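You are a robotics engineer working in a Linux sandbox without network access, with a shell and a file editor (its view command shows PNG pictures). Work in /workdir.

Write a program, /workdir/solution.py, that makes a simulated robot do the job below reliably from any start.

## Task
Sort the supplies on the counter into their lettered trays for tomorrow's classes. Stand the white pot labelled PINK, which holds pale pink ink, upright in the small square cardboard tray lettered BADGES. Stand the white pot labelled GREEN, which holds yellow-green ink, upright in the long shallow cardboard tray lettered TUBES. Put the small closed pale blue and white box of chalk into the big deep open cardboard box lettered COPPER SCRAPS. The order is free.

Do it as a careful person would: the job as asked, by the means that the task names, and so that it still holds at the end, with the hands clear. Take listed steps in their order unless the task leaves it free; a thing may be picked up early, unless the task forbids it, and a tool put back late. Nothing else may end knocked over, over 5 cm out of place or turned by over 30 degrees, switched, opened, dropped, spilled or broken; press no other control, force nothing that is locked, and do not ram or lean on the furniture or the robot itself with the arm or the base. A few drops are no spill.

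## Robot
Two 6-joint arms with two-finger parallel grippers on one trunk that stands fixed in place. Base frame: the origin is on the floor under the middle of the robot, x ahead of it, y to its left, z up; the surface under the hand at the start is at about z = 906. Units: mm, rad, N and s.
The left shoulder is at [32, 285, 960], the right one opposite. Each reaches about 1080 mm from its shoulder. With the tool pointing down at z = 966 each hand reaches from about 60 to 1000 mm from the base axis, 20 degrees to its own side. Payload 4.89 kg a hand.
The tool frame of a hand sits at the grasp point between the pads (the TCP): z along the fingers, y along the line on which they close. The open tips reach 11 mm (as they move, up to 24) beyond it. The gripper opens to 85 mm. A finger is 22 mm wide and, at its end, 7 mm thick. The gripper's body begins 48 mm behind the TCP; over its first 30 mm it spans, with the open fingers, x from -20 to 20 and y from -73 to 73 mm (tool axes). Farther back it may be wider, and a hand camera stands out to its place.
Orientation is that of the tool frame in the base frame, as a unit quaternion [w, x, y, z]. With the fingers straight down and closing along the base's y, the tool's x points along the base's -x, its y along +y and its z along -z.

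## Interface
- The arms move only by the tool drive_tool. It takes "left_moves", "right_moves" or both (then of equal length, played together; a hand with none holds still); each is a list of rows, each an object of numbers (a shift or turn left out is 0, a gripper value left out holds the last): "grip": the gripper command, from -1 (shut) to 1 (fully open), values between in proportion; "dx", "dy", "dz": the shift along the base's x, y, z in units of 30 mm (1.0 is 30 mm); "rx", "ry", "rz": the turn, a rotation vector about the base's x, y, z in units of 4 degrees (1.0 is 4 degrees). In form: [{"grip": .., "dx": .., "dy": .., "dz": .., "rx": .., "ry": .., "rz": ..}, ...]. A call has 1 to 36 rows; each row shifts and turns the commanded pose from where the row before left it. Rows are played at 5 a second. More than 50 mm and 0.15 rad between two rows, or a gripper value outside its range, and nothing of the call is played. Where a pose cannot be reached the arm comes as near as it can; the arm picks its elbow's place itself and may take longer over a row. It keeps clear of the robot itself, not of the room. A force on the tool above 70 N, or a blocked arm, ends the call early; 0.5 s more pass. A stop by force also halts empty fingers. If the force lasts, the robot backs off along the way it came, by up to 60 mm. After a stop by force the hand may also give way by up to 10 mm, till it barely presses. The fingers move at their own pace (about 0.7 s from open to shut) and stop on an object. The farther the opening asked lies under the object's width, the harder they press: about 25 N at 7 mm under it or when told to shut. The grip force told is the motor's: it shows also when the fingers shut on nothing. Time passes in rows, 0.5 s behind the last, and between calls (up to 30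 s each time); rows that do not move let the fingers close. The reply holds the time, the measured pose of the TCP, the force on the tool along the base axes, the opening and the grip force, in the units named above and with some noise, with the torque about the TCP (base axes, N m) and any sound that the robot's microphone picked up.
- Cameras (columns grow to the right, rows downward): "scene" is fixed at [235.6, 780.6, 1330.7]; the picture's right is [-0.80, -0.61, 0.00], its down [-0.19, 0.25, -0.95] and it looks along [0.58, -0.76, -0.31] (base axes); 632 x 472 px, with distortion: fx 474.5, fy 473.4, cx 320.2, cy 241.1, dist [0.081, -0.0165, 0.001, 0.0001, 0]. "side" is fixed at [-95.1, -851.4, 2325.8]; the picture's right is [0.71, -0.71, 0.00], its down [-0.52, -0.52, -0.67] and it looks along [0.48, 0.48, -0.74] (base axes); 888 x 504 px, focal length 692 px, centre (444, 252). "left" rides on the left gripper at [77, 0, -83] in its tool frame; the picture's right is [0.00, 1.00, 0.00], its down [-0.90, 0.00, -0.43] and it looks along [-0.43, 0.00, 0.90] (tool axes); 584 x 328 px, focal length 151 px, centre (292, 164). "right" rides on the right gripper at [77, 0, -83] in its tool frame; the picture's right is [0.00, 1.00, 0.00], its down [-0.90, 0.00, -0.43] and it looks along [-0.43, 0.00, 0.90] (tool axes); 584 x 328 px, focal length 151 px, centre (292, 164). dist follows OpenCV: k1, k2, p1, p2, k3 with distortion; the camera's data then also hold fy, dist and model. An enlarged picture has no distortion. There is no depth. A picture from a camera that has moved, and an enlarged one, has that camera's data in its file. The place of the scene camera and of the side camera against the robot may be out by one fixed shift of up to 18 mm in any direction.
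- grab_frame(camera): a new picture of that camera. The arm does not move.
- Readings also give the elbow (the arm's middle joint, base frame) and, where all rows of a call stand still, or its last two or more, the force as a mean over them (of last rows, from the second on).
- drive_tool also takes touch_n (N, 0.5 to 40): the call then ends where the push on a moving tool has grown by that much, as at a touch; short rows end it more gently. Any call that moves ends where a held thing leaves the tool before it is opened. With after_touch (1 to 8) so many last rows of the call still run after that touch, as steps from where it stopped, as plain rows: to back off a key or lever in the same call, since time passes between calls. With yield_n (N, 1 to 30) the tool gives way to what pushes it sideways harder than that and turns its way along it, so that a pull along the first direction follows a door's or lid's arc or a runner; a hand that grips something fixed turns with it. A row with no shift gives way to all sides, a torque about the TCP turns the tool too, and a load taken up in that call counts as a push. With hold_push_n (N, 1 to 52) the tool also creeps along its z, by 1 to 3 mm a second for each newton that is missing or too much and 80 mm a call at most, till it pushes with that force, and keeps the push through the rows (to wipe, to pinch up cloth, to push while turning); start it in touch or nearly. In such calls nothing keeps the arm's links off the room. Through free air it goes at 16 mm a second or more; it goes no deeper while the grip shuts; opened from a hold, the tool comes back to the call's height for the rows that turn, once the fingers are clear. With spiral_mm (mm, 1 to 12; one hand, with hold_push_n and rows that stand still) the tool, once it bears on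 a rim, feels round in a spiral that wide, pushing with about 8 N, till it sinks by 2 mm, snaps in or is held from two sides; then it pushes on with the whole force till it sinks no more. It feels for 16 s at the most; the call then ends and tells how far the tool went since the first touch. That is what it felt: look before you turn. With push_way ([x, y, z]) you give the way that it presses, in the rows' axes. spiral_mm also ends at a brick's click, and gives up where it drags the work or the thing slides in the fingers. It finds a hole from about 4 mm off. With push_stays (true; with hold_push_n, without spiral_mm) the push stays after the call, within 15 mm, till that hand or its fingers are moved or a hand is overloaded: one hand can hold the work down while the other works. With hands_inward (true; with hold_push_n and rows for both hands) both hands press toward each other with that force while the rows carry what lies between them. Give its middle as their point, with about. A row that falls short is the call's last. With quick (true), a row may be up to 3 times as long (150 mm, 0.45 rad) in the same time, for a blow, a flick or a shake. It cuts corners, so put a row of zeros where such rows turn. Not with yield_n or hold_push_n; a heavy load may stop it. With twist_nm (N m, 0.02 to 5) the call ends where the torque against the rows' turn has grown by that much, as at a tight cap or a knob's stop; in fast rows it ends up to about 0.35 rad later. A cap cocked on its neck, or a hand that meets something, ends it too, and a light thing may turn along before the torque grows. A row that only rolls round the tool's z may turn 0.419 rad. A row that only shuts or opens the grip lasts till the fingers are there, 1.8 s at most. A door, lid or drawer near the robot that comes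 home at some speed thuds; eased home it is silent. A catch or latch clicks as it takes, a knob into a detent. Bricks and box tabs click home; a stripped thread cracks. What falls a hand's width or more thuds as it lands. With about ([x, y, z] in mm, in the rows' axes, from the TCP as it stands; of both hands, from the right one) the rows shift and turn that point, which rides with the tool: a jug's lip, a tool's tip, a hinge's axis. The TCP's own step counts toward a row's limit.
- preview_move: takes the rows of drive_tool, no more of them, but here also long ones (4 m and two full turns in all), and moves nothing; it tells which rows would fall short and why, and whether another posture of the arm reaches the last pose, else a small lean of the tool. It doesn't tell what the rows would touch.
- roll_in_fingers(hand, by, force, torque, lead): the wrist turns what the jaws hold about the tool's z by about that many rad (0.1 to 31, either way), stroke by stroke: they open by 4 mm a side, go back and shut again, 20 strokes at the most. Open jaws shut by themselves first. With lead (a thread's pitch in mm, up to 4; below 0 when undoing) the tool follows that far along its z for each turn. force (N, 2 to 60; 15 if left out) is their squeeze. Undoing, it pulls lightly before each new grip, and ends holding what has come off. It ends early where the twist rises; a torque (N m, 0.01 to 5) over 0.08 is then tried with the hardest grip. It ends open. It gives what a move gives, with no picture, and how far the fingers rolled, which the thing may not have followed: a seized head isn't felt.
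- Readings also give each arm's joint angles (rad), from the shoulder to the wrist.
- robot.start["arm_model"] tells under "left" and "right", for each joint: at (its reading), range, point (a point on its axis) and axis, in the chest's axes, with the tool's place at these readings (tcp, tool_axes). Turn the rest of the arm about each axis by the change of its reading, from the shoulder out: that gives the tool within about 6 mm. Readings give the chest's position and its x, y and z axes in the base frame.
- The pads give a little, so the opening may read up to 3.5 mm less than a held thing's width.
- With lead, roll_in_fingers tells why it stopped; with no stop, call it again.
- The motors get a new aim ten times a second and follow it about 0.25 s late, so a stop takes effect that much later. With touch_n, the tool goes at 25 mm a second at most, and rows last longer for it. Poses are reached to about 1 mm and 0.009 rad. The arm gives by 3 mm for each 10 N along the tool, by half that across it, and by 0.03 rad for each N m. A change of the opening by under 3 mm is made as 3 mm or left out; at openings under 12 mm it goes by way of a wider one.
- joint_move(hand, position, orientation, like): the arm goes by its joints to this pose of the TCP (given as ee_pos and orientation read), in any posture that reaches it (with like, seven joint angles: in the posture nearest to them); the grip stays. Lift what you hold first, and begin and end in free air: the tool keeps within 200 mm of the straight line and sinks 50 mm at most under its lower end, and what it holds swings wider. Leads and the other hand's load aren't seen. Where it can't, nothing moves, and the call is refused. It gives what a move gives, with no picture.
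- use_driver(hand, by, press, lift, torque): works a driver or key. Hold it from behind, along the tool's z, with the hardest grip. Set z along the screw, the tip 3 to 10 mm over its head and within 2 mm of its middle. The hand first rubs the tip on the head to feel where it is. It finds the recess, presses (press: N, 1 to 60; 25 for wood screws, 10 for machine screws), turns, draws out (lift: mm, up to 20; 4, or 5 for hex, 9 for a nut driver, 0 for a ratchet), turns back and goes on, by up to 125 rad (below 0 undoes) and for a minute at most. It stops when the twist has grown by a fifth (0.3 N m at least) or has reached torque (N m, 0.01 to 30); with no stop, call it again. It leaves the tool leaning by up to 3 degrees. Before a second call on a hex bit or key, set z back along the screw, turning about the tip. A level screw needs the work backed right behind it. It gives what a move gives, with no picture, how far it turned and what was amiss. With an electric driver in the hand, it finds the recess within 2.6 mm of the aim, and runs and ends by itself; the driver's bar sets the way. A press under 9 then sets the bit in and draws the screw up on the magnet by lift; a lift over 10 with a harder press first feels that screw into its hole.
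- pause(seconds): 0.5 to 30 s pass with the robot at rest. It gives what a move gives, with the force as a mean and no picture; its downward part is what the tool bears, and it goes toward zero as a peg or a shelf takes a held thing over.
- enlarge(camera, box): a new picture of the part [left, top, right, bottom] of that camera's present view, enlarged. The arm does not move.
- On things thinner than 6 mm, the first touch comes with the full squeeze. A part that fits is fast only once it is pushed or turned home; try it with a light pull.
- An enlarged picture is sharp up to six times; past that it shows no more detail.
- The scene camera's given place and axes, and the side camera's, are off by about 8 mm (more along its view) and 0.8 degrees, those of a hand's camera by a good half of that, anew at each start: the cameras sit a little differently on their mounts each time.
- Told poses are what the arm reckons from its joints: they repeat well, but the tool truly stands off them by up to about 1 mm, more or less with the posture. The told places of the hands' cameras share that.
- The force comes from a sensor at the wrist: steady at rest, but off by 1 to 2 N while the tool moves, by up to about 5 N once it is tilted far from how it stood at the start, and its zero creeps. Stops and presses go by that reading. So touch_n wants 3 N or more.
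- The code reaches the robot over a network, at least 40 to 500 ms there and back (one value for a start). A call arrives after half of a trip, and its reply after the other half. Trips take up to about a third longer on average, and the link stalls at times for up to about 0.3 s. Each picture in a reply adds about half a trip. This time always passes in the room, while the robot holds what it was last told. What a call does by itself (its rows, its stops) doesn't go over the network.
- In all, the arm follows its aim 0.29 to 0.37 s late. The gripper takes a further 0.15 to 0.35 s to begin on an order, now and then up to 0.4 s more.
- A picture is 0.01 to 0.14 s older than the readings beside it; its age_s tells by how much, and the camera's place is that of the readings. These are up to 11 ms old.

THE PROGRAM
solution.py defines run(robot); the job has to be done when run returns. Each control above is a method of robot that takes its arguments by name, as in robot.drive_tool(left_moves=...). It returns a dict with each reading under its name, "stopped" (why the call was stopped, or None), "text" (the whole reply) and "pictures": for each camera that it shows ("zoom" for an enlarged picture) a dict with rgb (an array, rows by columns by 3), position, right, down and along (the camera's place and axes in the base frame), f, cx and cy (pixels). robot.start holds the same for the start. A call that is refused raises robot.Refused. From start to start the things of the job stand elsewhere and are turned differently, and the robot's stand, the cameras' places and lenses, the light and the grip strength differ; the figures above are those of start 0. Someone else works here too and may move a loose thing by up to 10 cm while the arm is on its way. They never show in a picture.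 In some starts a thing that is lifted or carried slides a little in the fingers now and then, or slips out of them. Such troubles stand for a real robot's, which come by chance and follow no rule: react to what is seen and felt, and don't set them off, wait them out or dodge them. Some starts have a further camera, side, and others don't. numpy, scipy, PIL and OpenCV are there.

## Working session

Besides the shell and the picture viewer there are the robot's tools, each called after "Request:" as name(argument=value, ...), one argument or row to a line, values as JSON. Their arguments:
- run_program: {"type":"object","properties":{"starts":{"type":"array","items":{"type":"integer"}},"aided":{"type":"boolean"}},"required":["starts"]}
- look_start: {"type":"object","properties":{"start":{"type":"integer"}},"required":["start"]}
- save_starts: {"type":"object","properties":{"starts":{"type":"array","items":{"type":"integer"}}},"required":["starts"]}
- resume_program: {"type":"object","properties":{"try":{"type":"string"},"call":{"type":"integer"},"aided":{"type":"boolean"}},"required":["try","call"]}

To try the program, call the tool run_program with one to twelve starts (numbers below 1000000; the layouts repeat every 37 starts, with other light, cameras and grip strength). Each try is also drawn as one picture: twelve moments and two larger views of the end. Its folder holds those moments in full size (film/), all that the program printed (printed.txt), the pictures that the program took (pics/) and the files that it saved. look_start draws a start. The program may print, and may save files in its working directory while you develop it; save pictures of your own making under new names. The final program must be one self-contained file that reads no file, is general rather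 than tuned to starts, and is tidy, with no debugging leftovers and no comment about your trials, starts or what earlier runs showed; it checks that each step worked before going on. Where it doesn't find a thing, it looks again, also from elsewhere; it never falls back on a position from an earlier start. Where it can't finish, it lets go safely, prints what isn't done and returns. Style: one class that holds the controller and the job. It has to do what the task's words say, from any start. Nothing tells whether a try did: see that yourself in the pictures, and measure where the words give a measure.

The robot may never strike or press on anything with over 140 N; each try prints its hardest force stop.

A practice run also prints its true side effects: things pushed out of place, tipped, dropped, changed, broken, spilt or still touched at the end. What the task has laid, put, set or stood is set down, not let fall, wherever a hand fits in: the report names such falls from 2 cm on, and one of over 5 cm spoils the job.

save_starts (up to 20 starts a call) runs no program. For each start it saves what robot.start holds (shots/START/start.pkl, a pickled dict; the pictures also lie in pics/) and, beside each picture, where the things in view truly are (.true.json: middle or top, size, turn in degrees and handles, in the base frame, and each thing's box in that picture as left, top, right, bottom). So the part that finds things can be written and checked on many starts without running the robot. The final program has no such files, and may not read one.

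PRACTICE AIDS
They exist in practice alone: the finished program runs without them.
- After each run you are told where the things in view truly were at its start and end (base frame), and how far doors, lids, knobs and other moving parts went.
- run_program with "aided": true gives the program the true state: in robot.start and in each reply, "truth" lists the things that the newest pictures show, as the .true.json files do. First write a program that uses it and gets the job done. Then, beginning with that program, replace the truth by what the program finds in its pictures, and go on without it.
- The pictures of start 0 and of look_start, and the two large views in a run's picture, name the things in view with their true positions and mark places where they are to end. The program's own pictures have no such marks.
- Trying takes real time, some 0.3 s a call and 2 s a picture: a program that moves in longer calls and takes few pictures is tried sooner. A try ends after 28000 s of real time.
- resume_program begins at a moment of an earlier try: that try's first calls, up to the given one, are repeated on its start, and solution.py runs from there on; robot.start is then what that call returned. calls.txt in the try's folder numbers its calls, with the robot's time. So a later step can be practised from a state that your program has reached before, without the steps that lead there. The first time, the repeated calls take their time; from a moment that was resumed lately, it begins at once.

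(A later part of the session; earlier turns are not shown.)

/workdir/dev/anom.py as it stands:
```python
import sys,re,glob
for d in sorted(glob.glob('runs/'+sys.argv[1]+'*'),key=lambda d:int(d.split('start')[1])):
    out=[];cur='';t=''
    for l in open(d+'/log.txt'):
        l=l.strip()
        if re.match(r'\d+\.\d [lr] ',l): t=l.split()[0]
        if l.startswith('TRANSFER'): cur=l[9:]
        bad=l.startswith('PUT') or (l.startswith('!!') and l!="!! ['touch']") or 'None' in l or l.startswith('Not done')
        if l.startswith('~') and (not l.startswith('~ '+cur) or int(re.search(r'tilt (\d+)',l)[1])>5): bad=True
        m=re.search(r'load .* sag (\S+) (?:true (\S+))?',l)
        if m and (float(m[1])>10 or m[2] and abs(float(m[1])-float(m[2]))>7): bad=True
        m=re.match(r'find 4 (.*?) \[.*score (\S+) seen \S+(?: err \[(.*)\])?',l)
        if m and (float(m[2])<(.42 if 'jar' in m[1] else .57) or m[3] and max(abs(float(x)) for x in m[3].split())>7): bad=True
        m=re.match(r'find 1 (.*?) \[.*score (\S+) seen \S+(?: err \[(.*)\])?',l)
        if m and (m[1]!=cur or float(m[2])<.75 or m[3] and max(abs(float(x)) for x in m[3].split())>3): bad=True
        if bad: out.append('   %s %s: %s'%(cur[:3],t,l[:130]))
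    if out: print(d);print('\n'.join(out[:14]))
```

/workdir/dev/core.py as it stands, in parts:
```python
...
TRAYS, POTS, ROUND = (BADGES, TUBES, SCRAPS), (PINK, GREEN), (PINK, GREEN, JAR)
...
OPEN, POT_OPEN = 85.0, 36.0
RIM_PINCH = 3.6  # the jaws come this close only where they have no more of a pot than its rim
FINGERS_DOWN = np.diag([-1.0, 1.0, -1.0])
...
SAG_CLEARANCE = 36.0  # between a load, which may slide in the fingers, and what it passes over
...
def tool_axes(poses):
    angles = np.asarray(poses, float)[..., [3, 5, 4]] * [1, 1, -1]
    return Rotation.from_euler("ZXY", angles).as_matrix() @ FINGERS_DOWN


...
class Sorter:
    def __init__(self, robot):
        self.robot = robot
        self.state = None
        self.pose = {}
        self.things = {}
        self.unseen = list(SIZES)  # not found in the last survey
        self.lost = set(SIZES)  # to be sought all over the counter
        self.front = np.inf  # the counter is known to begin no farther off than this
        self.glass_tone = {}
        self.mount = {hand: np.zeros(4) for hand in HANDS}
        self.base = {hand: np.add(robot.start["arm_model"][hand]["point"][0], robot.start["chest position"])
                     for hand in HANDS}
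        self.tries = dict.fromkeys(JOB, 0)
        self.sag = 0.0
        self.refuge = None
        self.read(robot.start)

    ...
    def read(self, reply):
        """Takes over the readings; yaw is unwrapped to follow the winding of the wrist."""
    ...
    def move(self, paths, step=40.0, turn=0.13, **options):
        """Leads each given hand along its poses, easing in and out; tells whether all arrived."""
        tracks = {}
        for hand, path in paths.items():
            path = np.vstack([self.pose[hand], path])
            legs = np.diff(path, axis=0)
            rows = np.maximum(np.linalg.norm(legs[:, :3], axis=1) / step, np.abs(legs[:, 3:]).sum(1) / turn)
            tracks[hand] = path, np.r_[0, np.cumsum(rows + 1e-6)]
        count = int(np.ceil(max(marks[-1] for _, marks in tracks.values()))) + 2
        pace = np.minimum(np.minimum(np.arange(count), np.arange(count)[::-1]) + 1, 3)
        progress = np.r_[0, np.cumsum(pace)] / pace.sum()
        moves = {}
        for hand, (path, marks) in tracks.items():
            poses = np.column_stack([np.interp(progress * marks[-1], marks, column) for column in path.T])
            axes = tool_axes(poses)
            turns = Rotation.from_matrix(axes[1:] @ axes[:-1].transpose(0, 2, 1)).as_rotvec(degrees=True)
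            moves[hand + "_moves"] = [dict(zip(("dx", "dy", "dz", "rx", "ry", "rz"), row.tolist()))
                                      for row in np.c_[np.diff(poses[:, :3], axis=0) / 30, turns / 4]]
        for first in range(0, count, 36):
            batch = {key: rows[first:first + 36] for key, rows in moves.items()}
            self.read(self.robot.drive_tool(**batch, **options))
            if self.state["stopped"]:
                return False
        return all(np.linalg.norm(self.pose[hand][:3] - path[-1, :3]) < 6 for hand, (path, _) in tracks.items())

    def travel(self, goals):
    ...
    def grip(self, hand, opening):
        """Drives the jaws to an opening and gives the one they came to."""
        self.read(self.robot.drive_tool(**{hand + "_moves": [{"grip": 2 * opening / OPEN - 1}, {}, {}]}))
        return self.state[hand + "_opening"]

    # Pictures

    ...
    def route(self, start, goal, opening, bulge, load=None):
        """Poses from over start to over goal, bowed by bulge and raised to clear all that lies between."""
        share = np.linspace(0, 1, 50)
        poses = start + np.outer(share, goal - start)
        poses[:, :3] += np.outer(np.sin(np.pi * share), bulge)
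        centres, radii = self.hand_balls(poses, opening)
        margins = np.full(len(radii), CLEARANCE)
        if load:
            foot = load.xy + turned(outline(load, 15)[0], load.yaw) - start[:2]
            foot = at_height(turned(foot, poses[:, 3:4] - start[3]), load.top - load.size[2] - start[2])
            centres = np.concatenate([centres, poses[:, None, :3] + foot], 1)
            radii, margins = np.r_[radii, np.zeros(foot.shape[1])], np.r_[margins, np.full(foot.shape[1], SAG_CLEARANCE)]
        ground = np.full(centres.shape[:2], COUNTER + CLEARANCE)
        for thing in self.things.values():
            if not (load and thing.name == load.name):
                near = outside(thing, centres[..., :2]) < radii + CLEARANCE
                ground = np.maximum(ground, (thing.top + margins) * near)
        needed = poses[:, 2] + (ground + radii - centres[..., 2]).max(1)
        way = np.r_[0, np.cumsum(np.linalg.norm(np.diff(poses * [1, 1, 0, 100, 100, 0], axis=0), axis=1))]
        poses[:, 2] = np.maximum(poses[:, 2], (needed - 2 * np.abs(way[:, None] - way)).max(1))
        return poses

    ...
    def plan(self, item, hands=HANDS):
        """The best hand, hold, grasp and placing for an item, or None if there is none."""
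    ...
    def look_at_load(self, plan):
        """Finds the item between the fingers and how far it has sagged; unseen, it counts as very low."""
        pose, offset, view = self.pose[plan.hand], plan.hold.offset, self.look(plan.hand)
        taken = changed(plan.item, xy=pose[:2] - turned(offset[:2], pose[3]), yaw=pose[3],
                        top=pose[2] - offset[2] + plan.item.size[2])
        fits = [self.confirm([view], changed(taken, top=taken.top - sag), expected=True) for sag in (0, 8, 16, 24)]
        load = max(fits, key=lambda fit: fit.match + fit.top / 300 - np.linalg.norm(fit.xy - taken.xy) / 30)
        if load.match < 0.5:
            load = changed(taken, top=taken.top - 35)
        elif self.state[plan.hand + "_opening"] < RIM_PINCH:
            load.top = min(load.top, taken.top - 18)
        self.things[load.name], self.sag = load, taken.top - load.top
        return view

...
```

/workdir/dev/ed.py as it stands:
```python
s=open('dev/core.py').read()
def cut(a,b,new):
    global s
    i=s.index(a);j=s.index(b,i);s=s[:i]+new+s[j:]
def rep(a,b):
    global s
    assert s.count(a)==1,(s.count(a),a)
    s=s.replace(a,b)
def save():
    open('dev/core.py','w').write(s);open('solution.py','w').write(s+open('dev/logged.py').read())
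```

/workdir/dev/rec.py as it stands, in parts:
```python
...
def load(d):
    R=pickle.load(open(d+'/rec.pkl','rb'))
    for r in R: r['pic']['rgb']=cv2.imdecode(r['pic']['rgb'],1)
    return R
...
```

Request:
run_program(
  starts=[82,83,84,85,86,87,88,89,90,91,92,93],
  aided=true,
)

```text
start 82: the program ran to its end; ended at 310 s after 144 calls; force stops 0; side effects: none; picture: runs/012_start82/film.png
truly, at the start (base frame, mm): mixing pot middle [655.0, -167.0, 946.0], turned -88.0 degrees; badge box top [1058.0, -77.0, 910.0], turned 154.0 degrees; mixing pot middle [696.0, -509.0, 946.0], turned -115.0 degrees; tube box top [969.0, -416.0, 910.0], turned 154.0 degrees; chalk box middle [724.0, 37.0, 943.0], turned 24.0 degrees; small cardboard box top [950.0, 270.0, 910.0], turned 180.0 degrees; pigment jar middle [705.0, 211.0, 953.0], turned -180.0 degrees; stirring stick middle [830.0, -680.0, 902.0], turned -175.0 degrees
truly, at the end (base frame, mm): mixing pot middle [1054.0, -78.0, 950.0], turned -85.0 degrees; badge box top [1058.0, -77.0, 910.0], turned 154.0 degrees; mixing pot middle [967.0, -416.0, 950.0], turned -101.0 degrees; tube box top [969.0, -416.0, 910.0], turned 154.0 degrees; chalk box middle [950.0, 269.0, 952.0], turned 28.0 degrees; small cardboard box top [950.0, 270.0, 910.0], turned 180.0 degrees; pigment jar middle [705.0, 211.0, 953.0], turned -180.0 degrees; small brayer middle [865.0, 519.0, 1357.0], turned 90.0 degrees
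truly, parts that move: eleventh small brayer roller turns from 0 (shut) to 360 (open) degrees: -0 at the start, -0 to -0 on the way, -0 at the end
{'PINK pot': 2, 'GREEN pot': 2, 'chalk box': 1} Done: both pots and the chalk box are in their trays.

start 83: the program ran to its end; ended at 234 s after 118 calls; force stops 0; side effects: none; picture: runs/012_start83/film.png
truly, at the start (base frame, mm): mixing pot middle [655.0, -65.0, 946.0], turned -180.0 degrees; badge box top [976.0, 6.0, 910.0], turned -63.0 degrees; mixing pot middle [768.0, -193.0, 946.0], turned -168.0 degrees; tube box top [1045.0, -284.0, 910.0], turned 133.0 degrees; chalk box middle [760.0, 80.0, 943.0], turned -137.0 degrees; small cardboard box top [950.0, 320.0, 910.0], turned 180.0 degrees; pigment jar middle [705.0, 261.0, 953.0], turned 180.0 degrees; copper plate middle [926.0, 296.0, 914.0], turned 128.0 degrees; copper plate middle [935.0, 305.0, 912.0], turned 106.0 degrees; small cardboard box middle [950.0, 320.0, 968.0], turned 180.0 degrees; copper plate middle [947.0, 349.0, 911.0], turned 125.0 degrees
truly, at the end (base frame, mm): mixing pot middle [977.0, 9.0, 950.0], turned -164.0 degrees; badge box top [976.0, 6.0, 910.0], turned -63.0 degrees; mixing pot middle [1058.0, -277.0, 950.0], turned -167.0 degrees; tube box top [1045.0, -284.0, 910.0], turned 133.0 degrees; chalk box middle [953.0, 321.0, 952.0], turned -152.0 degrees; pigment jar middle [705.0, 261.0, 953.0], turned 180.0 degrees
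{'PINK pot': 1, 'GREEN pot': 2, 'chalk box': 1} Done: both pots and the chalk box are in their trays.

start 84: the program ran to its end; ended at 197 s after 100 calls; force stops 0; side effects: none; picture: runs/012_start84/film.png
truly, at the start (base frame, mm): mixing pot middle [678.0, -263.0, 946.0], turned 24.0 degrees; badge box top [987.0, 68.0, 910.0], turned -8.0 degrees; mixing pot middle [757.0, -435.0, 946.0], turned 163.0 degrees; tube box top [1008.0, -288.0, 910.0], turned 119.0 degrees; chalk box middle [814.0, 93.0, 943.0], turned 130.0 degrees; small cardboard box top [950.0, 320.0, 910.0], turned 180.0 degrees; pigment jar middle [705.0, 261.0, 953.0], turned 180.0 degrees
truly, at the end (base frame, mm): mixing pot middle [990.0, 68.0, 950.0], turned 32.0 degrees; badge box top [987.0, 68.0, 910.0], turned -8.0 degrees; mixing pot middle [1003.0, -270.0, 950.0], turned 172.0 degrees; tube box top [1008.0, -288.0, 910.0], turned 119.0 degrees; chalk box middle [923.0, 319.0, 952.0], turned 158.0 degrees; small cardboard box top [950.0, 320.0, 910.0], turned 180.0 degrees; pigment jar middle [705.0, 261.0, 953.0], turned 180.0 degrees
{'PINK pot': 1, 'GREEN pot': 1, 'chalk box': 1} Done: both pots and the chalk box are in their trays.

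start 85: the program ran to its end; ended at 262 s after 116 calls; force stops 0; side effects: none; picture: runs/012_start85/film.png
truly, at the start (base frame, mm): mixing pot middle [642.0, -188.0, 946.0], turned 86.0 degrees; badge box top [867.0, 9.0, 910.0], turned -12.0 degrees; mixing pot middle [804.0, -371.0, 946.0], turned -155.0 degrees; tube box top [1039.0, -269.0, 910.0], turned 119.0 degrees; chalk box middle [655.0, 164.0, 943.0], turned -172.0 degrees; pigment jar middle [705.0, 261.0, 953.0], turned 180.0 degrees
truly, at the end (base frame, mm): mixing pot middle [870.0, 7.0, 950.0], turned 99.0 degrees; badge box top [867.0, 9.0, 910.0], turned -12.0 degrees; mixing pot middle [1043.0, -269.0, 950.0], turned -146.0 degrees; tube box top [1039.0, -269.0, 910.0], turned 119.0 degrees; chalk box middle [955.0, 319.0, 952.0], turned -152.0 degrees; pigment jar middle [705.0, 261.0, 953.0], turned 180.0 degrees; badge box middle [867.0, 9.0, 926.0], turned -12.0 degrees
{'PINK pot': 1, 'GREEN pot': 2, 'chalk box': 1} Done: both pots and the chalk box are in their trays.

start 86: the program ran to its end; ended at 250 s after 106 calls; force stops 0; side effects: none; picture: runs/012_start86/film.png
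truly, at the start (base frame, mm): mixing pot middle [655.0, -137.0, 946.0], turned 122.0 degrees; badge box top [946.0, 84.0, 910.0], turned 84.0 degrees; mixing pot middle [699.0, -414.0, 946.0], turned -139.0 degrees; tube box top [1001.0, -249.0, 910.0], turned 54.0 degrees; chalk box middle [739.0, 65.0, 943.0], turned 31.0 degrees; small cardboard box top [950.0, 320.0, 910.0], turned 180.0 degrees; pigment jar middle [705.0, 261.0, 953.0], turned 180.0 degrees
truly, at the end (base frame, mm): mixing pot middle [944.0, 85.0, 950.0], turned 140.0 degrees; badge box top [946.0, 84.0, 910.0], turned 84.0 degrees; mixing pot middle [984.0, -273.0, 950.0], turned -137.0 degrees; tube box top [1001.0, -249.0, 910.0], turned 54.0 degrees; chalk box middle [951.0, 320.0, 952.0], turned 28.0 degrees; small cardboard box top [950.0, 320.0, 910.0], turned 180.0 degrees; pigment jar middle [705.0, 261.0, 953.0], turned 180.0 degrees
truly, parts that move: eleventh small brayer roller turns from 0 (shut) to 360 (open) degrees: -0 at the start, -0 to -0 on the way, -0 at the end
{'PINK pot': 1, 'GREEN pot': 1, 'chalk box': 1} Done: both pots and the chalk box are in their trays.

start 87: the program ran to its end; ended at 236 s after 114 calls; force stops 0; side effects: none; picture: runs/012_start87/film.png
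truly, at the start (base frame, mm): mixing pot middle [732.0, -205.0, 946.0], turned 1.0 degrees; badge box top [980.0, 11.0, 910.0], turned -119.0 degrees; mixing pot middle [856.0, -466.0, 946.0], turned -1.0 degrees; tube box top [1045.0, -239.0, 910.0], turned -11.0 degrees; chalk box middle [734.0, -18.0, 943.0], turned -37.0 degrees; small cardboard box top [1000.0, 270.0, 910.0], turned 180.0 degrees; pigment jar middle [755.0, 211.0, 953.0], turned 180.0 degrees
truly, at the end (base frame, mm): mixing pot middle [980.0, 10.0, 950.0], turned 11.0 degrees; badge box top [980.0, 11.0, 910.0], turned -119.0 degrees; mixing pot middle [991.0, -229.0, 950.0], turned 7.0 degrees; tube box top [1045.0, -239.0, 910.0], turned -11.0 degrees; chalk box middle [1030.0, 268.0, 951.0], turned 11.0 degrees; small cardboard box top [1000.0, 270.0, 910.0], turned 180.0 degrees; pigment jar middle [755.0, 211.0, 953.0], turned 180.0 degrees
truly, parts that move: eleventh small brayer roller turns from 0 (shut) to 360 (open) degrees: -0 at the start, -0 to -0 on the way, -0 at the end
{'PINK pot': 1, 'GREEN pot': 2, 'chalk box': 1} Done: both pots and the chalk box are in their trays.

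start 88: the program ran to its end; ended at 194 s after 102 calls; force stops 0; side effects: none; picture: runs/012_start88/film.png
truly, at the start (base frame, mm): mixing pot middle [640.0, -291.0, 946.0], turned -171.0 degrees; badge box top [920.0, 21.0, 910.0], turned 129.0 degrees; mixing pot middle [778.0, -246.0, 946.0], turned 141.0 degrees; tube box top [1043.0, -318.0, 910.0], turned -116.0 degrees; chalk box middle [692.0, 52.0, 943.0], turned -9.0 degrees; pigment jar middle [705.0, 261.0, 953.0], turned 180.0 degrees
truly, at the end (base frame, mm): mixing pot middle [922.0, 17.0, 950.0], turned -152.0 degrees; badge box top [920.0, 21.0, 910.0], turned 129.0 degrees; mixing pot middle [1022.0, -374.0, 950.0], turned 141.0 degrees; tube box top [1043.0, -318.0, 910.0], turned -116.0 degrees; chalk box middle [989.0, 320.0, 951.0], turned 20.0 degrees; small cardboard box top [950.0, 320.0, 910.0], turned 180.0 degrees; pigment jar middle [705.0, 261.0, 953.0], turned 180.0 degrees
{'PINK pot': 1, 'GREEN pot': 1, 'chalk box': 1} Done: both pots and the chalk box are in their trays.

start 89: the program ran to its end; ended at 225 s after 111 calls; force stops 0; side effects: none; picture: runs/012_start89/film.png
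truly, at the start (base frame, mm): mixing pot middle [849.0, -153.0, 946.0], turned 10.0 degrees; badge box top [922.0, 54.0, 910.0], turned -25.0 degrees; mixing pot middle [789.0, -297.0, 946.0], turned 131.0 degrees; tube box top [1018.0, -415.0, 910.0], turned 179.0 degrees; chalk box middle [722.0, 72.0, 943.0], turned -27.0 degrees; pigment jar middle [705.0, 261.0, 953.0], turned 180.0 degrees
truly, at the end (base frame, mm): mixing pot middle [919.0, 52.0, 950.0], turned 21.0 degrees; badge box top [922.0, 54.0, 910.0], turned -25.0 degrees; mixing pot middle [985.0, -410.0, 950.0], turned 153.0 degrees; tube box top [1018.0, -415.0, 910.0], turned 179.0 degrees; chalk box middle [982.0, 317.0, 951.0], turned 20.0 degrees; small cardboard box top [950.0, 320.0, 910.0], turned 180.0 degrees; pigment jar middle [705.0, 261.0, 953.0], turned 180.0 degrees
{'PINK pot': 2, 'GREEN pot': 1, 'chalk box': 1} Done: both pots and the chalk box are in their trays.

start 90: the program ran to its end; ended at 231 s after 95 calls; force stops 0; side effects: none; picture: runs/012_start90/film.png
truly, at the start (base frame, mm): mixing pot middle [748.0, -50.0, 946.0], turned 98.0 degrees; badge box top [989.0, -17.0, 910.0], turned -90.0 degrees; mixing pot middle [732.0, -325.0, 946.0], turned 24.0 degrees; tube box top [989.0, -324.0, 910.0], turned 0.0 degrees; chalk box middle [818.0, 126.0, 943.0], turned 15.0 degrees; pigment jar middle [755.0, 261.0, 953.0], turned 180.0 degrees
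truly, at the end (base frame, mm): mixing pot middle [987.0, -18.0, 950.0], turned 96.0 degrees; badge box top [989.0, -17.0, 910.0], turned -90.0 degrees; mixing pot middle [989.0, -329.0, 950.0], turned 35.0 degrees; tube box top [989.0, -324.0, 910.0], turned 0.0 degrees; chalk box middle [973.0, 317.0, 952.0], turned 28.0 degrees; pigment jar middle [755.0, 261.0, 953.0], turned 180.0 degrees
truly, parts that move: eleventh small brayer roller turns from 0 (shut) to 360 (open) degrees: -0 at the start, -0 to -0 on the way, -0 at the end
{'PINK pot': 1, 'GREEN pot': 1, 'chalk box': 1} Done: both pots and the chalk box are in their trays.

start 91: the program ran to its end; ended at 267 s after 115 calls; force stops 0; side effects: none; picture: runs/012_start91/film.png
truly, at the start (base frame, mm): mixing pot middle [698.0, -40.0, 946.0], turned 101.0 degrees; badge box top [906.0, 69.0, 910.0], turned 96.0 degrees; mixing pot middle [682.0, -395.0, 946.0], turned 109.0 degrees; tube box top [912.0, -292.0, 910.0], turned -81.0 degrees; chalk box middle [655.0, 116.0, 943.0], turned 22.0 degrees; small cardboard box top [950.0, 320.0, 910.0], turned 180.0 degrees; pigment jar middle [705.0, 261.0, 953.0], turned 180.0 degrees; tube box middle [912.0, -292.0, 931.0], turned -81.0 degrees
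truly, at the end (base frame, mm): mixing pot middle [905.0, 69.0, 950.0], turned 114.0 degrees; badge box top [906.0, 69.0, 910.0], turned 96.0 degrees; mixing pot middle [914.0, -288.0, 950.0], turned 105.0 degrees; tube box top [912.0, -292.0, 910.0], turned -81.0 degrees; chalk box middle [951.0, 320.0, 952.0], turned 28.0 degrees; small cardboard box top [950.0, 320.0, 910.0], turned 180.0 degrees; pigment jar middle [705.0, 261.0, 953.0], turned 180.0 degrees; tube box middle [912.0, -292.0, 931.0], turned -81.0 degrees
truly, parts that move: eleventh small brayer roller turns from 0 (shut) to 360 (open) degrees: -0 at the start, -0 to -0 on the way, -0 at the end
{'PINK pot': 2, 'GREEN pot': 1, 'chalk box': 1} Done: both pots and the chalk box are in their trays.

start 92: the program ran to its end; ended at 191 s after 95 calls; force stops 0; side effects: none; picture: runs/012_start92/film.png
truly, at the start (base frame, mm): mixing pot middle [674.0, -23.0, 946.0], turned -129.0 degrees; badge box top [881.0, 73.0, 910.0], turned -65.0 degrees; mixing pot middle [650.0, -232.0, 946.0], turned -108.0 degrees; tube box top [936.0, -293.0, 910.0], turned -103.0 degrees; chalk box middle [686.0, 211.0, 943.0], turned -21.0 degrees; pigment jar middle [705.0, 311.0, 953.0], turned 180.0 degrees
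truly, at the end (base frame, mm): mixing pot middle [880.0, 72.0, 950.0], turned -136.0 degrees; badge box top [881.0, 73.0, 910.0], turned -65.0 degrees; mixing pot middle [930.0, -325.0, 950.0], turned -111.0 degrees; tube box top [936.0, -293.0, 910.0], turned -103.0 degrees; chalk box middle [920.0, 369.0, 952.0], turned -152.0 degrees; pigment jar middle [705.0, 311.0, 953.0], turned 180.0 degrees; badge box middle [881.0, 73.0, 926.0], turned -65.0 degrees
{'PINK pot': 1, 'GREEN pot': 1, 'chalk box': 1} Done: both pots and the chalk box are in their trays.

start 93: the program ran to its end; ended at 204 s after 96 calls; force stops 0; side effects: none; picture: runs/012_start93/film.png
truly, at the start (base frame, mm): mixing pot middle [680.0, -81.0, 946.0], turned 31.0 degrees; badge box top [993.0, 66.0, 910.0], turned 163.0 degrees; mixing pot middle [774.0, -312.0, 946.0], turned 95.0 degrees; tube box top [958.0, -233.0, 910.0], turned -97.0 degrees; chalk box middle [793.0, 85.0, 943.0], turned 0.0 degrees; small cardboard box top [950.0, 320.0, 910.0], turned 180.0 degrees; pigment jar middle [705.0, 261.0, 953.0], turned 180.0 degrees; copper plate middle [926.0, 296.0, 914.0], turned 128.0 degrees; small cardboard box middle [950.0, 320.0, 968.0], turned 180.0 degrees; copper plate middle [935.0, 305.0, 912.0], turned 106.0 degrees; copper plate middle [947.0, 349.0, 911.0], turned 125.0 degrees; small brayer middle [866.0, 569.0, 1357.0], turned 90.0 degrees; newsprint pad middle [763.0, 321.0, 731.0], turned -82.0 degrees
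truly, at the end (base frame, mm): mixing pot middle [991.0, 68.0, 950.0], turned 40.0 degrees; badge box top [993.0, 66.0, 910.0], turned 163.0 degrees; mixing pot middle [957.0, -233.0, 950.0], turned 97.0 degrees; tube box top [958.0, -233.0, 910.0], turned -97.0 degrees; chalk box middle [985.0, 322.0, 951.0], turned 20.0 degrees; small cardboard box top [950.0, 320.0, 910.0], turned 180.0 degrees; pigment jar middle [705.0, 261.0, 953.0], turned 180.0 degrees
truly, parts that move: eleventh small brayer roller turns from 0 (shut) to 360 (open) degrees: -0 at the start, -0 to -0 on the way, -0 at the end
{'PINK pot': 1, 'GREEN pot': 1, 'chalk box': 1} Done: both pots and the chalk box are in their trays.
```

```bash
cd /workdir && python3 dev/anom.py 012 | head -80
```

```text
runs/012_start82
   GRE 51.7: pic 14 look_at_load right    load GREEN pot sag 24.7 true 24.6 score 0.94 err [ 1.5 -0.4] 0.0
   GRE 51.7: PUT DOWN
   GRE 122.8: find 4 GREEN pot [ 958. -413.] -161 h80 score 0.83 seen 2.80 err [-9.   2.7] 0.0
   cha 188.9: find 4 GREEN pot [ 958. -413.] -161 h80 score 0.84 seen 2.93 err [-9.3  2.9] 0.0
   PIN 232.4: !! ['stopped in row 8 (right hand): the held thing left the tool; the commanded pose is now the measured one']
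   PIN 243.4: find 4 GREEN pot [ 958. -413.] -161 h80 score 0.85 seen 2.88 err [-9.1  2.8] 0.0
   PIN 309.5: find 4 GREEN pot [ 958. -413.] -161 h80 score 0.85 seen 2.80 err [-9.2  2.6] 0.0
   PIN 309.5: find 4 PINK pot [1046.  -79.] -143 h80 score 0.74 seen 2.93 err [-7.6 -1.2] 0.0
runs/012_start83
   GRE 39.9: find 1 GREEN pot [ 773. -195.] 0 h80 score 0.06 seen 0.70 err [80.5  0.5] 0.0
   GRE 46.6: find 4 GREEN pot [ 669. -197.] 0 h80 score 0.48 seen 0.62 err [ 0.9 -0.5] 0.0
   GRE 143.4: ~ GREEN pot [ 721. -265.  964.] -166.0 tilt 6 rel [-10.  43. -45.]
   GRE 145.7: ~ GREEN pot [ 781. -324.  972.] -166.0 tilt 6 rel [-11.  43. -45.]
   GRE 147.8: ~ GREEN pot [ 840. -352.  972.] -166.0 tilt 7 rel [-12.  43. -45.]
   GRE 150.2: ~ GREEN pot [ 911. -347. 1029.] -169.0 tilt 9 rel [-17.  45. -52.]
   GRE 152.3: ~ GREEN pot [ 983. -321. 1028.] -169.0 tilt 9 rel [-17.  44. -53.]
   GRE 152.3: pic 38 look_at_load right    load GREEN pot sag 0.2 true 12.8 score 0.60 err [-8.8 -6.6] 0.0
   GRE 154.6: ~ GREEN pot [1056. -279. 1016.] -169.0 tilt 9 rel [-16.  45. -56.]
   GRE 154.6: pic 39 look_at_load right    load GREEN pot sag 0.2 true 16.2 score 0.71 err [-8.6 -6.6] 0.0
   GRE 154.6: pic 40 look_at_load right    load GREEN pot sag 0.1 true 16.2 score 0.70 err [-8.7 -6.7] 0.0
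   GRE 158.9: ~ GREEN pot [1057. -280.  956.] -169.0 tilt 8 rel [-16.  46. -55.]
runs/012_start84
    7.5: find 4 COPPER SCRAPS box [958. 320.] 0 h125 score 0.66 seen 3.12 err [ 7.5 -0.4] 0.3
runs/012_start85
   GRE 47.6: pic 12 look_at_load right    load GREEN pot sag 18.0 true 21.2 score 0.99 err [-1.   0.6] 0.0
   GRE 47.6: PUT DOWN
   GRE 168.1: ~ GREEN pot [ 974. -301. 1017.] -150.0 tilt 6 rel [-15.  42. -54.]
   GRE 168.1: pic 33 look_at_load right    load GREEN pot sag 16.2 true 14.6 score 0.99 err [ 0.2 -4.1] 0.0
   GRE 170.9: ~ GREEN pot [1052. -267. 1034.] -147.0 tilt 6 rel [-15.  43. -54.]
   GRE 170.9: pic 34 look_at_load right    load GREEN pot sag 15.8 true 14.0 score 0.99 err [ 0.3 -4.1] 0.0
   GRE 170.9: pic 35 look_at_load right    load GREEN pot sag 15.9 true 14.0 score 0.99 err [ 1.3 -4.1] 0.0
   GRE 173.1: ~ GREEN pot [1042. -268. 1033.] -147.0 tilt 6 rel [-14.  42. -54.]
   GRE 173.1: pic 36 look_at_load right    load GREEN pot sag 16.1 true 14.5 score 0.96 err [ 0.8 -4.6] 0.0
   GRE 177.6: ~ GREEN pot [1042. -268.  963.] -147.0 tilt 6 rel [-14.  43. -55.]
runs/012_start86
   GRE 66.4: pic 16 look_at_load right    load GREEN pot sag 7.8 true 0.1 score 0.92 err [3.2 2.8] 0.0
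runs/012_start87
   GRE 45.5: pic 11 look_at_load right    load GREEN pot sag 35.0 true 0.1 score 0.90 err [-75.2 -42.6] 0.0
runs/012_start89
   PIN 100.2: !! ['left hand out of reach, approached as far as the arm can: row 14 (row 14: joint 3 at its end (1 is at the shoulder); short by
   PIN 101.1: !! ['left hand out of reach, approached as far as the arm can: row 1 (row 1: joint 3 at its end (1 is at the shoulder); short by 1
runs/012_start90
   GRE 85.6: find 4 TUBES tray [ 989. -331.] -1 h50 score 0.77 seen 3.31 err [-0.4 -7.3] -0.9
   PIN 153.5: find 4 TUBES tray [ 989. -331.] -1 h50 score 0.76 seen 3.30 err [ 0.2 -7.3] -0.9
   cha 228.2: find 4 TUBES tray [ 989. -332.] -1 h50 score 0.77 seen 3.32 err [ 0.2 -7.6] -1.0
runs/012_start91
   GRE 38.6: find 1 GREEN pot [ 736. -320.] 0 h80 score 0.66 seen 1.00 err [ 1.5 -0.5] 0.0
   PIN 117.2: !! ['stopped in row 6 (left hand): the held thing left the tool; the commanded pose is now the measured one']
```

```bash
cd /workdir && grep -n "" runs/012_start83/log.txt | awk -F: '{print}' | sed -n '/^[0-9]*:137\./,/^[0-9]*:16[3-9]\./p' | cut -c1-170; echo; sed -n '/^9[0-9]\.[0-9] l/,/^11[0-9]\.[0-9] /p' runs/012_start89/log.txt | cut -c1-260 | head -60; grep -n "plan PINK" runs/012_start89/log.txt
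```

```text
100:137.5 r [ 638. -166.  986.] [-2.5  -0.63  0.06] Fz 0.9 o 36.0 0.0
101:  pic 32 look_at_load right    load GREEN pot sag 0.1 true 0.4 score 0.93 err [-0.1 -0.3] 0.0
102:139.6 r [ 638. -166.  986.] [-2.5  -0.63  0.06] Fz 0.9 o 6.1 21.5
103:141.1 r [ 638. -165. 1007.] [-2.5  -0.63  0.06] Fz -2.9 o 6.1 21.8
104:      ~ GREEN pot [ 669. -197.  967.] -169.0 tilt 0 rel [ -6.  44. -40.]
105:  pic 33 look_at_load right    load GREEN pot sag 0.7 true 0.5 score 0.96 err [-0.4 -1.4] 0.0
106:143.4 r [ 687. -237. 1009.] [-2.5  -0.63  0.06] Fz -3.1 o 6.1 21.9
107:      ~ GREEN pot [ 721. -265.  964.] -166.0 tilt 6 rel [-10.  43. -45.]
108:  pic 34 look_at_load right    load GREEN pot sag 9.1 true 5.4 score 0.83 err [ 0.5 -4.9] 0.0
109:145.7 r [ 747. -296. 1017.] [-2.5  -0.63  0.06] Fz -2.8 o 6.1 21.5
110:      ~ GREEN pot [ 781. -324.  972.] -166.0 tilt 6 rel [-11.  43. -45.]
111:  pic 35 look_at_load right    load GREEN pot sag 9.1 true 4.8 score 0.87 err [ 0.1 -5.6] 0.0
112:147.8 r [ 805. -325. 1017.] [-2.5  -0.63  0.06] Fz -2.7 o 6.1 21.2
113:      ~ GREEN pot [ 840. -352.  972.] -166.0 tilt 7 rel [-12.  43. -45.]
114:  pic 36 look_at_load right    load GREEN pot sag 8.8 true 4.9 score 0.90 err [ 0.8 -4.4] 0.0
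115:150.2 r [ 870. -321. 1081.] [-2.5  -0.63  0.06] Fz -3.3 o 4.0 18.9
116:      ~ GREEN pot [ 911. -347. 1029.] -169.0 tilt 9 rel [-17.  45. -52.]
117:  pic 37 look_at_load right    load GREEN pot sag 8.5 true 11.8 score 0.78 err [-4.9 -3.5] 0.0
118:152.3 r [ 943. -296. 1081.] [-2.5  -0.62  0.06] Fz -2.8 o 4.0 19.2
119:      ~ GREEN pot [ 983. -321. 1028.] -169.0 tilt 9 rel [-17.  44. -53.]
120:  pic 38 look_at_load right    load GREEN pot sag 0.2 true 12.8 score 0.60 err [-8.8 -6.6] 0.0
121:154.6 r [1016. -253. 1072.] [-2.5  -0.63  0.06] Fz -3.1 o 3.6 18.6
122:      ~ GREEN pot [1056. -279. 1016.] -169.0 tilt 9 rel [-16.  45. -56.]
123:  pic 39 look_at_load right    load GREEN pot sag 0.2 true 16.2 score 0.71 err [-8.6 -6.6] 0.0
124:  pic 40 look_at_load right    load GREEN pot sag 0.1 true 16.2 score 0.70 err [-8.7 -6.7] 0.0
125:158.9 r [1017. -253. 1011.] [-2.5  -0.63  0.06] Fz -2.3 o 3.2 17.7
126:   !! ['touch']
127:      ~ GREEN pot [1057. -280.  956.] -169.0 tilt 8 rel [-16.  46. -55.]
128:   !! ['touch']
129:162.1 r [1017. -253. 1011.] [-2.5  -0.63  0.06] Fz 0.1 o 36.0 0.1
130:      ~ GREEN pot [1058. -277.  950.] -167.0 tilt 0 rel [-19.  43. -61.]
131:163.8 r [1017. -253. 1066.] [-2.5  -0.63  0.06] Fz -0.1 o 36.0 0.0

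96.2 l [ 840. -110. 1041.] [-3.1  -0.48  0.07] Fz 0.8 o 36.0 0.0
      ~ PINK pot [ 892. -193.  946.] 10.0 tilt 0 rel [-49.  86. -95.]
      ~ PINK pot [ 894. -194.  946.] 10.0 tilt 0 rel [-51.  87. -95.]
  pic 22 line_up left
    find 1 PINK pot [ 895. -193.] 0 h80 score 0.78 seen 1.00 err [0.8 0.7] 0.0
  plan PINK pot ('left', array([ 4., 44., 79.]), array([ 2.1 , -0.77]), array([877. ,  38.7, 988.9,   2. ]), 11)
100.2 l [ 696.  -28. 1080.] [-1.66 -0.56  0.03] Fz -0.4 o 36.0 0.0
   !! ['left hand out of reach, approached as far as the arm can: row 14 (row 14: joint 3 at its end (1 is at the shoulder); short by 7.0 mm and 0.105 rad)']
      ~ PINK pot [ 898. -197.  946.] 10.0 tilt 0 rel [ 150.  216. -134.]
101.1 l [ 696.  -28. 1078.] [-1.66 -0.57  0.03] Fz -0.1 o 36.0 0.1
   !! ['left hand out of reach, approached as far as the arm can: row 1 (row 1: joint 3 at its end (1 is at the shoulder); short by 16.0 mm and 0.105 rad)']
106.7 l [ 630.  170. 1261.] [0.01 0.45 0.  ] Fz 0.6 o 36.0 0.1
106.7 r [ 630. -271. 1260.] [0.01 0.45 0.  ] Fz -0.7 o 36.0 0.0
  pic 23 survey left
  pic 25 survey right
    find 4 GREEN pot [ 984. -411.] -134 h80 score 0.77 seen 2.63 err [-1.1 -1.2] 0.0
    find 4 PINK pot [ 896. -198.] 0 h80 score 0.76 seen 4.00 err [-2.4 -1.3] 0.0
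    find 4 chalk box [720.  72.] 153 h75 score 0.91 seen 3.57 err [-2.3 -0.2] -0.4
    find 4 pigment jar [702. 260.] 0 h95 score 0.58 seen 3.00 err [-3.  -0.5] 0.0
    find 4 COPPER SCRAPS box [950. 318.] 0 h125 score 0.73 seen 3.17 err [ 0.2 -2. ] 0.1
    find 4 TUBES tray [1019. -417.] 179 h50 score 0.68 seen 3.00 err [ 0.5 -2.2] 0.4
    find 4 BADGES tray [919.  53.] 64 h40 score 0.79 seen 3.90 err [-3.3 -0.9] -0.7
  plan PINK pot ('right', array([ 5., 44., 80.]), array([ 2.8 , -0.63]), array([910. ,   9.7, 989.9,   3. ]), 10)
  plan chalk box ('left', array([ 2.,  0., 58.]), array([-0.48,  0.63]), array([983.2, 318.7, 973.4,   0.3]), 19)
TRANSFER PINK pot
121.0 l [ 480.  480. 1199.] [ 0.    0.3  -0.01] Fz 0.7 o 36.0 0.0
129.7 r [ 874. -236. 1041.] [ 2.8  -0.62 -0.06] Fz -0.5 o 36.0 0.2
  pic 27 line_up right
    find 1 PINK pot [ 899. -199.] 0 h80 score 0.91 seen 0.72 err [ 1.  -2.1] 0.0
131.3 r [ 880. -239. 1040.] [ 2.8  -0.63 -0.06] Fz -1.3 o 36.0 0.1
  pic 28 line_up right
    find 1 PINK pot [ 899. -199.] 0 h80 score 0.91 seen 0.72 err [ 1.3 -2.2] 0.0
133.0 r [ 880. -239. 1033.] [ 2.8  -0.63 -0.06] Fz -0.3 o 36.0 0.2
136.5 r [ 880. -239.  986.] [ 2.8  -0.62 -0.06] Fz -0.7 o 36.0 0.0
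  pic 29 look_at_load right    load PINK pot sag 0.5 true 0.0 score 0.90 err [ 0.8 -1.5] 0.0
138.7 r [ 880. -239.  986.] [ 2.8  -0.62 -0.06] Fz -0.1 o 6.5 23.1
      ~ PINK pot [ 900. -200.  946.] 7.0 tilt 0 rel [ -5. -43. -40.]
140.3 r [ 880. -239. 1007.] [ 2.8  -0.62 -0.05] Fz -4.0 o 6.5 22.9
      ~ PINK pot [ 899. -200.  967.] 7.0 tilt 0 rel [ -4. -43. -40.]
  pic 30 look_at_load right    load PINK pot sag 0.6 true 0.3 score 0.96 err [ 0.8 -1.7] 0.0
142.6 r [ 890. -157. 1022.] [ 2.88 -0.63 -0.06] Fz -4.5 o 6.5 22.9
      ~ PINK pot [ 906. -117.  982.] 12.0 tilt 1 rel [ -5. -43. -40.]
  pic 31 look_at_load right    load PINK pot sag -0.4 true 0.6 score 0.96 err [0.8 0.2] 0.0
145.2 r [ 900.  -72. 1063.] [ 2.97 -0.62 -0.06] Fz -3.9 o 6.5 23.1
      ~ PINK pot [ 913.  -30. 1023.] 17.0 tilt 0 rel [ -5. -44. -40.]
  pic 32 look_at_load right    load PINK pot sag -0.6 true 0.2 score 0.99 err [ 0.5 -0.2] 0.0
147.6 r [ 910.   10. 1062.] [ 3.04 -0.63 -0.06] Fz -3.7 o 6.5 22.9
      ~ PINK pot [ 919.   52. 1023.] 21.0 tilt 1 rel [ -5. -43. -39.]
  pic 33 look_at_load right    load PINK pot sag -0.6 true -0.5 score 0.98 err [0.9 0.7] 0.0
  pic 34 look_at_load right    load PINK pot sag -0.7 true -0.5 score 0.98 err [1.  0.7] 0.0
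151.8 r [ 910.   10. 1002.] [ 3.04 -0.63 -0.06] Fz -4.0 o 6.5 22.7
      ~ PINK pot [920.  53. 962.] 21.0 tilt 1 rel [ -6. -44. -40.]
154.0 r [910.  10. 990.] [ 3.04 -0.63 -0.06] Fz -3.4 o 6.5 22.9
   !! ['touch']
      ~ PINK pot [919.  52. 951.] 21.0 tilt 1 rel [ -5. -43. -40.]
156.0 r [910.  10. 990.] [ 3.05 -0.63 -0.06] Fz -1.2 o 36.0 0.0
      ~ PINK pot [919.  52. 950.] 21.0 tilt 0 rel [ -6. -43. -40.]
157.7 r [ 910.   10. 1045.] [ 3.05 -0.63 -0.06] Fz -1.0 o 36.0 0.1
165.5 l [ 630.  170. 1260.] [-0.    0.45  0.  ] Fz 0.6 o 36.0 0.1
165.5 r [ 630. -270. 1260.] [0.   0.45 0.  ] Fz -0.5 o 36.0 0.1
17:  plan PINK pot ('left', array([  4., -44.,  80.]), array([-3.1 , -0.49]), array([899.5,  93.3, 990.4,  -2.8]), 8)
66:  plan PINK pot ('left', array([  4., -44.,  80.]), array([-3.1 , -0.49]), array([899.9,  93.3, 990.4,  -2.8]), 8)
76:  plan PINK pot ('left', array([ 4., 44., 79.]), array([ 2.1 , -0.77]), array([877. ,  38.7, 988.9,   2. ]), 11)
93:  plan PINK pot ('right', array([ 5., 44., 80.]), array([ 2.8 , -0.63]), array([910. ,   9.7, 989.9,   3. ]), 10)
```

```bash
cd /workdir && cat > dev/opensag.py <<'EOF'
import re,glob,numpy as np
rows=[]
for d in sorted(glob.glob('runs/0*')):
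    try: L=open(d+'/log.txt').read().split('\n')
    except: continue
    if int(d[5:8])<9: continue
    o0=None;o=None;tilt=0
    for l in L:
        m=re.match(r'\d+\.\d [lr] .* o (\S+) (\S+)',l)
        if m:
            o=float(m[1]);f=float(m[2])
            if o<14 and o0 is None: o0=o;tilt=0
            if o>14: o0=None
        m=re.search(r'~ \w+ pot .* tilt (\d+)',l)
        if m: tilt=int(m[1])
        m=re.search(r'load \w+ pot sag (\S+) true (\S+)',l)
        if m and o0 is not None: rows.append((d[5:],o0,o,f,float(m[1]),float(m[2]),tilt))
print(len(rows), np.percentile([r[1] for r in rows],[0,5,50,95,100]))
ok=[r for r in rows if r[5]<3]
print('no sag: change',np.percentile([r[2]-r[1] for r in ok],[0,1,50,99,100]),'min opening',min(r[2] for r in ok),'est',np.percentile([r[4] for r in ok],[0,50,99,100]))
for r in sorted(rows,key=lambda r:r[5]):
    if r[5]>=3: print(r)
EOF
python3 dev/opensag.py; grep -n "out of reach" runs/012_start89/calls.txt | cut -c1-400
```

```text
509 [4.9 5.2 6.4 7.6 8.2]
no sag: change [-0.9 -0.7  0.   0.   0. ] min opening 4.4 est [-1.2    0.3    4.607  8.9  ]
('012_start89', 5.8, 5.8, 21.9, 0.6, 3.1, 4)
('012_start89', 5.8, 5.8, 21.7, 0.6, 3.1, 4)
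('009_start17', 6.0, 5.1, 33.0, 0.6, 3.2, 5)
('010_start49', 5.6, 5.1, 20.2, 0.4, 3.2, 1)
('010_start49', 5.6, 5.1, 20.1, 1.4, 3.2, 1)
('010_start49', 5.6, 5.1, 20.1, 0.7, 3.2, 1)
('010_start47', 6.7, 6.4, 33.5, 1.2, 3.3, 3)
('010_start49', 5.6, 5.1, 20.3, 7.5, 3.3, 1)
('009_start17', 6.0, 5.1, 33.7, 0.7, 3.5, 5)
('009_start17', 6.0, 5.1, 33.7, 0.6, 3.5, 5)
('009_start17', 5.7, 5.1, 33.3, 8.4, 3.5, 7)
('010_start49', 5.6, 5.1, 20.4, 1.4, 3.5, 1)
('009_start39', 6.8, 6.4, 31.0, 0.5, 3.7, 2)
('009_start39', 6.8, 6.4, 30.2, 0.5, 3.7, 2)
('009_start39', 6.8, 6.4, 30.2, 0.5, 3.7, 2)
('010_start49', 5.6, 5.1, 20.4, 0.3, 3.7, 1)
('009_start39', 6.8, 6.4, 30.6, 0.7, 3.8, 2)
('009_start39', 6.8, 6.4, 30.7, 0.8, 4.0, 2)
('009_start39', 6.8, 6.4, 30.6, 0.9, 4.1, 2)
('009_start39', 6.8, 6.4, 30.7, 1.0, 4.5, 2)
('012_start83', 6.1, 6.1, 21.5, 9.1, 4.8, 6)
('011_start54', 5.1, 4.8, 37.7, 8.1, 4.9, 2)
('012_start83', 6.1, 6.1, 21.2, 8.8, 4.9, 7)
('010_start50', 7.6, 6.5, 23.7, 1.0, 5.1, 4)
('011_start54', 5.1, 4.8, 37.6, 8.3, 5.1, 3)
('011_start54', 5.1, 4.8, 37.6, 8.4, 5.1, 3)
('011_start54', 5.1, 4.8, 38.0, 8.2, 5.2, 2)
('010_start50', 7.6, 6.5, 23.7, 1.0, 5.3, 5)
('010_start50', 7.6, 6.5, 23.6, 1.0, 5.3, 4)
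('012_start83', 6.1, 6.1, 21.9, 9.1, 5.4, 6)
('010_start50', 7.6, 6.5, 23.2, 1.1, 5.8, 5)
('010_start50', 7.6, 6.5, 23.2, 1.1, 5.8, 5)
('010_start50', 7.6, 6.5, 23.3, 1.0, 5.9, 5)
('011_start79', 7.2, 9.9, 10.3, 24.5, 6.0, 3)
('009_start17', 5.7, 4.8, 32.9, 0.2, 6.7, 11)
('009_start17', 5.7, 4.8, 32.9, 8.2, 6.7, 11)
('009_start17', 5.7, 4.8, 32.8, 8.1, 6.7, 11)
('010_start46', 7.6, 6.4, 23.8, 6.9, 7.0, 1)
('010_start46', 7.6, 6.4, 23.4, 7.5, 7.5, 2)
('010_start46', 7.6, 6.4, 23.5, 8.2, 7.5, 1)
('010_start46', 7.6, 6.4, 23.4, 1.3, 7.6, 1)
('010_start46', 7.6, 6.4, 23.8, 7.1, 8.0, 1)
('010_start46', 7.6, 6.4, 23.8, 7.1, 8.1, 1)
('012_start83', 6.1, 4.0, 18.9, 8.5, 11.8, 9)
('012_start83', 6.1, 4.0, 19.2, 0.2, 12.8, 9)
('012_start85', 6.5, 5.0, 39.5, 15.8, 14.0, 6)
('012_start85', 6.5, 5.0, 39.5, 15.9, 14.0, 6)
('012_start85', 6.5, 5.0, 38.9, 16.1, 14.5, 6)
('012_start85', 6.5, 5.0, 38.7, 16.2, 14.6, 6)
('012_start83', 6.1, 3.6, 18.6, 0.2, 16.2, 9)
('012_start83', 6.1, 3.6, 18.6, 0.1, 16.2, 9)
('011_start56', 5.7, 3.4, 38.4, 18.0, 18.7, 1)
('009_start19', 7.2, 2.9, 17.5, 16.3, 20.8, 0)
('012_start85', 7.2, 2.9, 36.5, 18.0, 21.2, 0)
('009_start17', 5.1, 2.7, 28.5, 8.5, 22.4, 0)
('011_start74', 5.9, 2.9, 20.4, 18.0, 22.9, 0)
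('011_start79', 7.7, 3.2, 22.3, 24.3, 24.1, 0)
('012_start82', 5.1, 1.7, 27.1, 24.7, 24.6, 0)
('009_start17', 5.1, 3.3, 30.4, 24.2, 26.2, 5)
```

```bash
cd /workdir && python3 - <<'EOF'
import sys;sys.path.insert(0,'dev')
from ed import *
rep("RIM_PINCH = 3.6  # the jaws come this close only where they have no more of a pot than its rim",
    "PINCH_LOSS = 1.4  # the jaws close by this much more once a pot's wall has slid down to their tips")
rep("""        self.sag = 0.0
""","""        self.pinch = OPEN  # where the jaws last came to rest
        self.sag = 0.0  # how far the load has slid down in the fingers
""")
rep("""        self.refuge = None
""","""        self.refuge = None  # a pose that stands the load on a free spot of the counter
""")
rep("""        return self.state[hand + "_opening"]

    # Pictures""","""        self.pinch = self.state[hand + "_opening"]
        return self.pinch

    # Pictures""")
rep("""        elif self.state[plan.hand + "_opening"] < RIM_PINCH:
            load.top = min(load.top, taken.top - 18)""","""        elif load.name in POTS and self.state[plan.hand + "_opening"] < self.pinch - PINCH_LOSS:
            load.top = min(load.top, taken.top - 18)""")
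rep("""        moves = {}
        for hand, (path, marks) in tracks.items():
            poses = np.column_stack([np.interp(progress * marks[-1], marks, column) for column in path.T])
            axes = tool_axes(poses)
""","""        moves, places = {}, {}
        for hand, (path, marks) in tracks.items():
            poses = np.column_stack([np.interp(progress * marks[-1], marks, column) for column in path.T])
            places[hand], axes = poses[:, :3], tool_axes(poses)
""")
rep("np.diff(poses[:, :3], axis=0) / 30, turns / 4","np.diff(places[hand], axis=0) / 30, turns / 4")
rep("""            if self.state["stopped"]:
                return False
        return all(np.linalg.norm(self.pose[hand][:3] - path[-1, :3]) < 6 for hand, (path, _) in tracks.items())
""","""            short = max(np.linalg.norm(self.pose[hand][:3] - places[hand][min(first + 36, count)]) for hand in paths)
            if self.state["stopped"] or short > 6:
                return False
        return True
""")
save()
EOF
awk 'length>120{print FILENAME": "FNR": "length}' dev/core.py; python3 -m pyflakes dev/core.py 2>&1 | head
```

```text
dev/core.py: 544: 121
python3.13: No module named pyflakes
```

```bash
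cd /workdir && python3 - <<'EOF'
import sys;sys.path.insert(0,'dev')
from ed import *
rep("""            radii, margins = np.r_[radii, np.zeros(foot.shape[1])], np.r_[margins, np.full(foot.shape[1], SAG_CLEARANCE)]
""","""            radii = np.r_[radii, np.zeros(foot.shape[1])]
            margins = np.r_[margins, np.full(foot.shape[1], SAG_CLEARANCE)]
""")
save()
EOF
```

```text
(no output)
```

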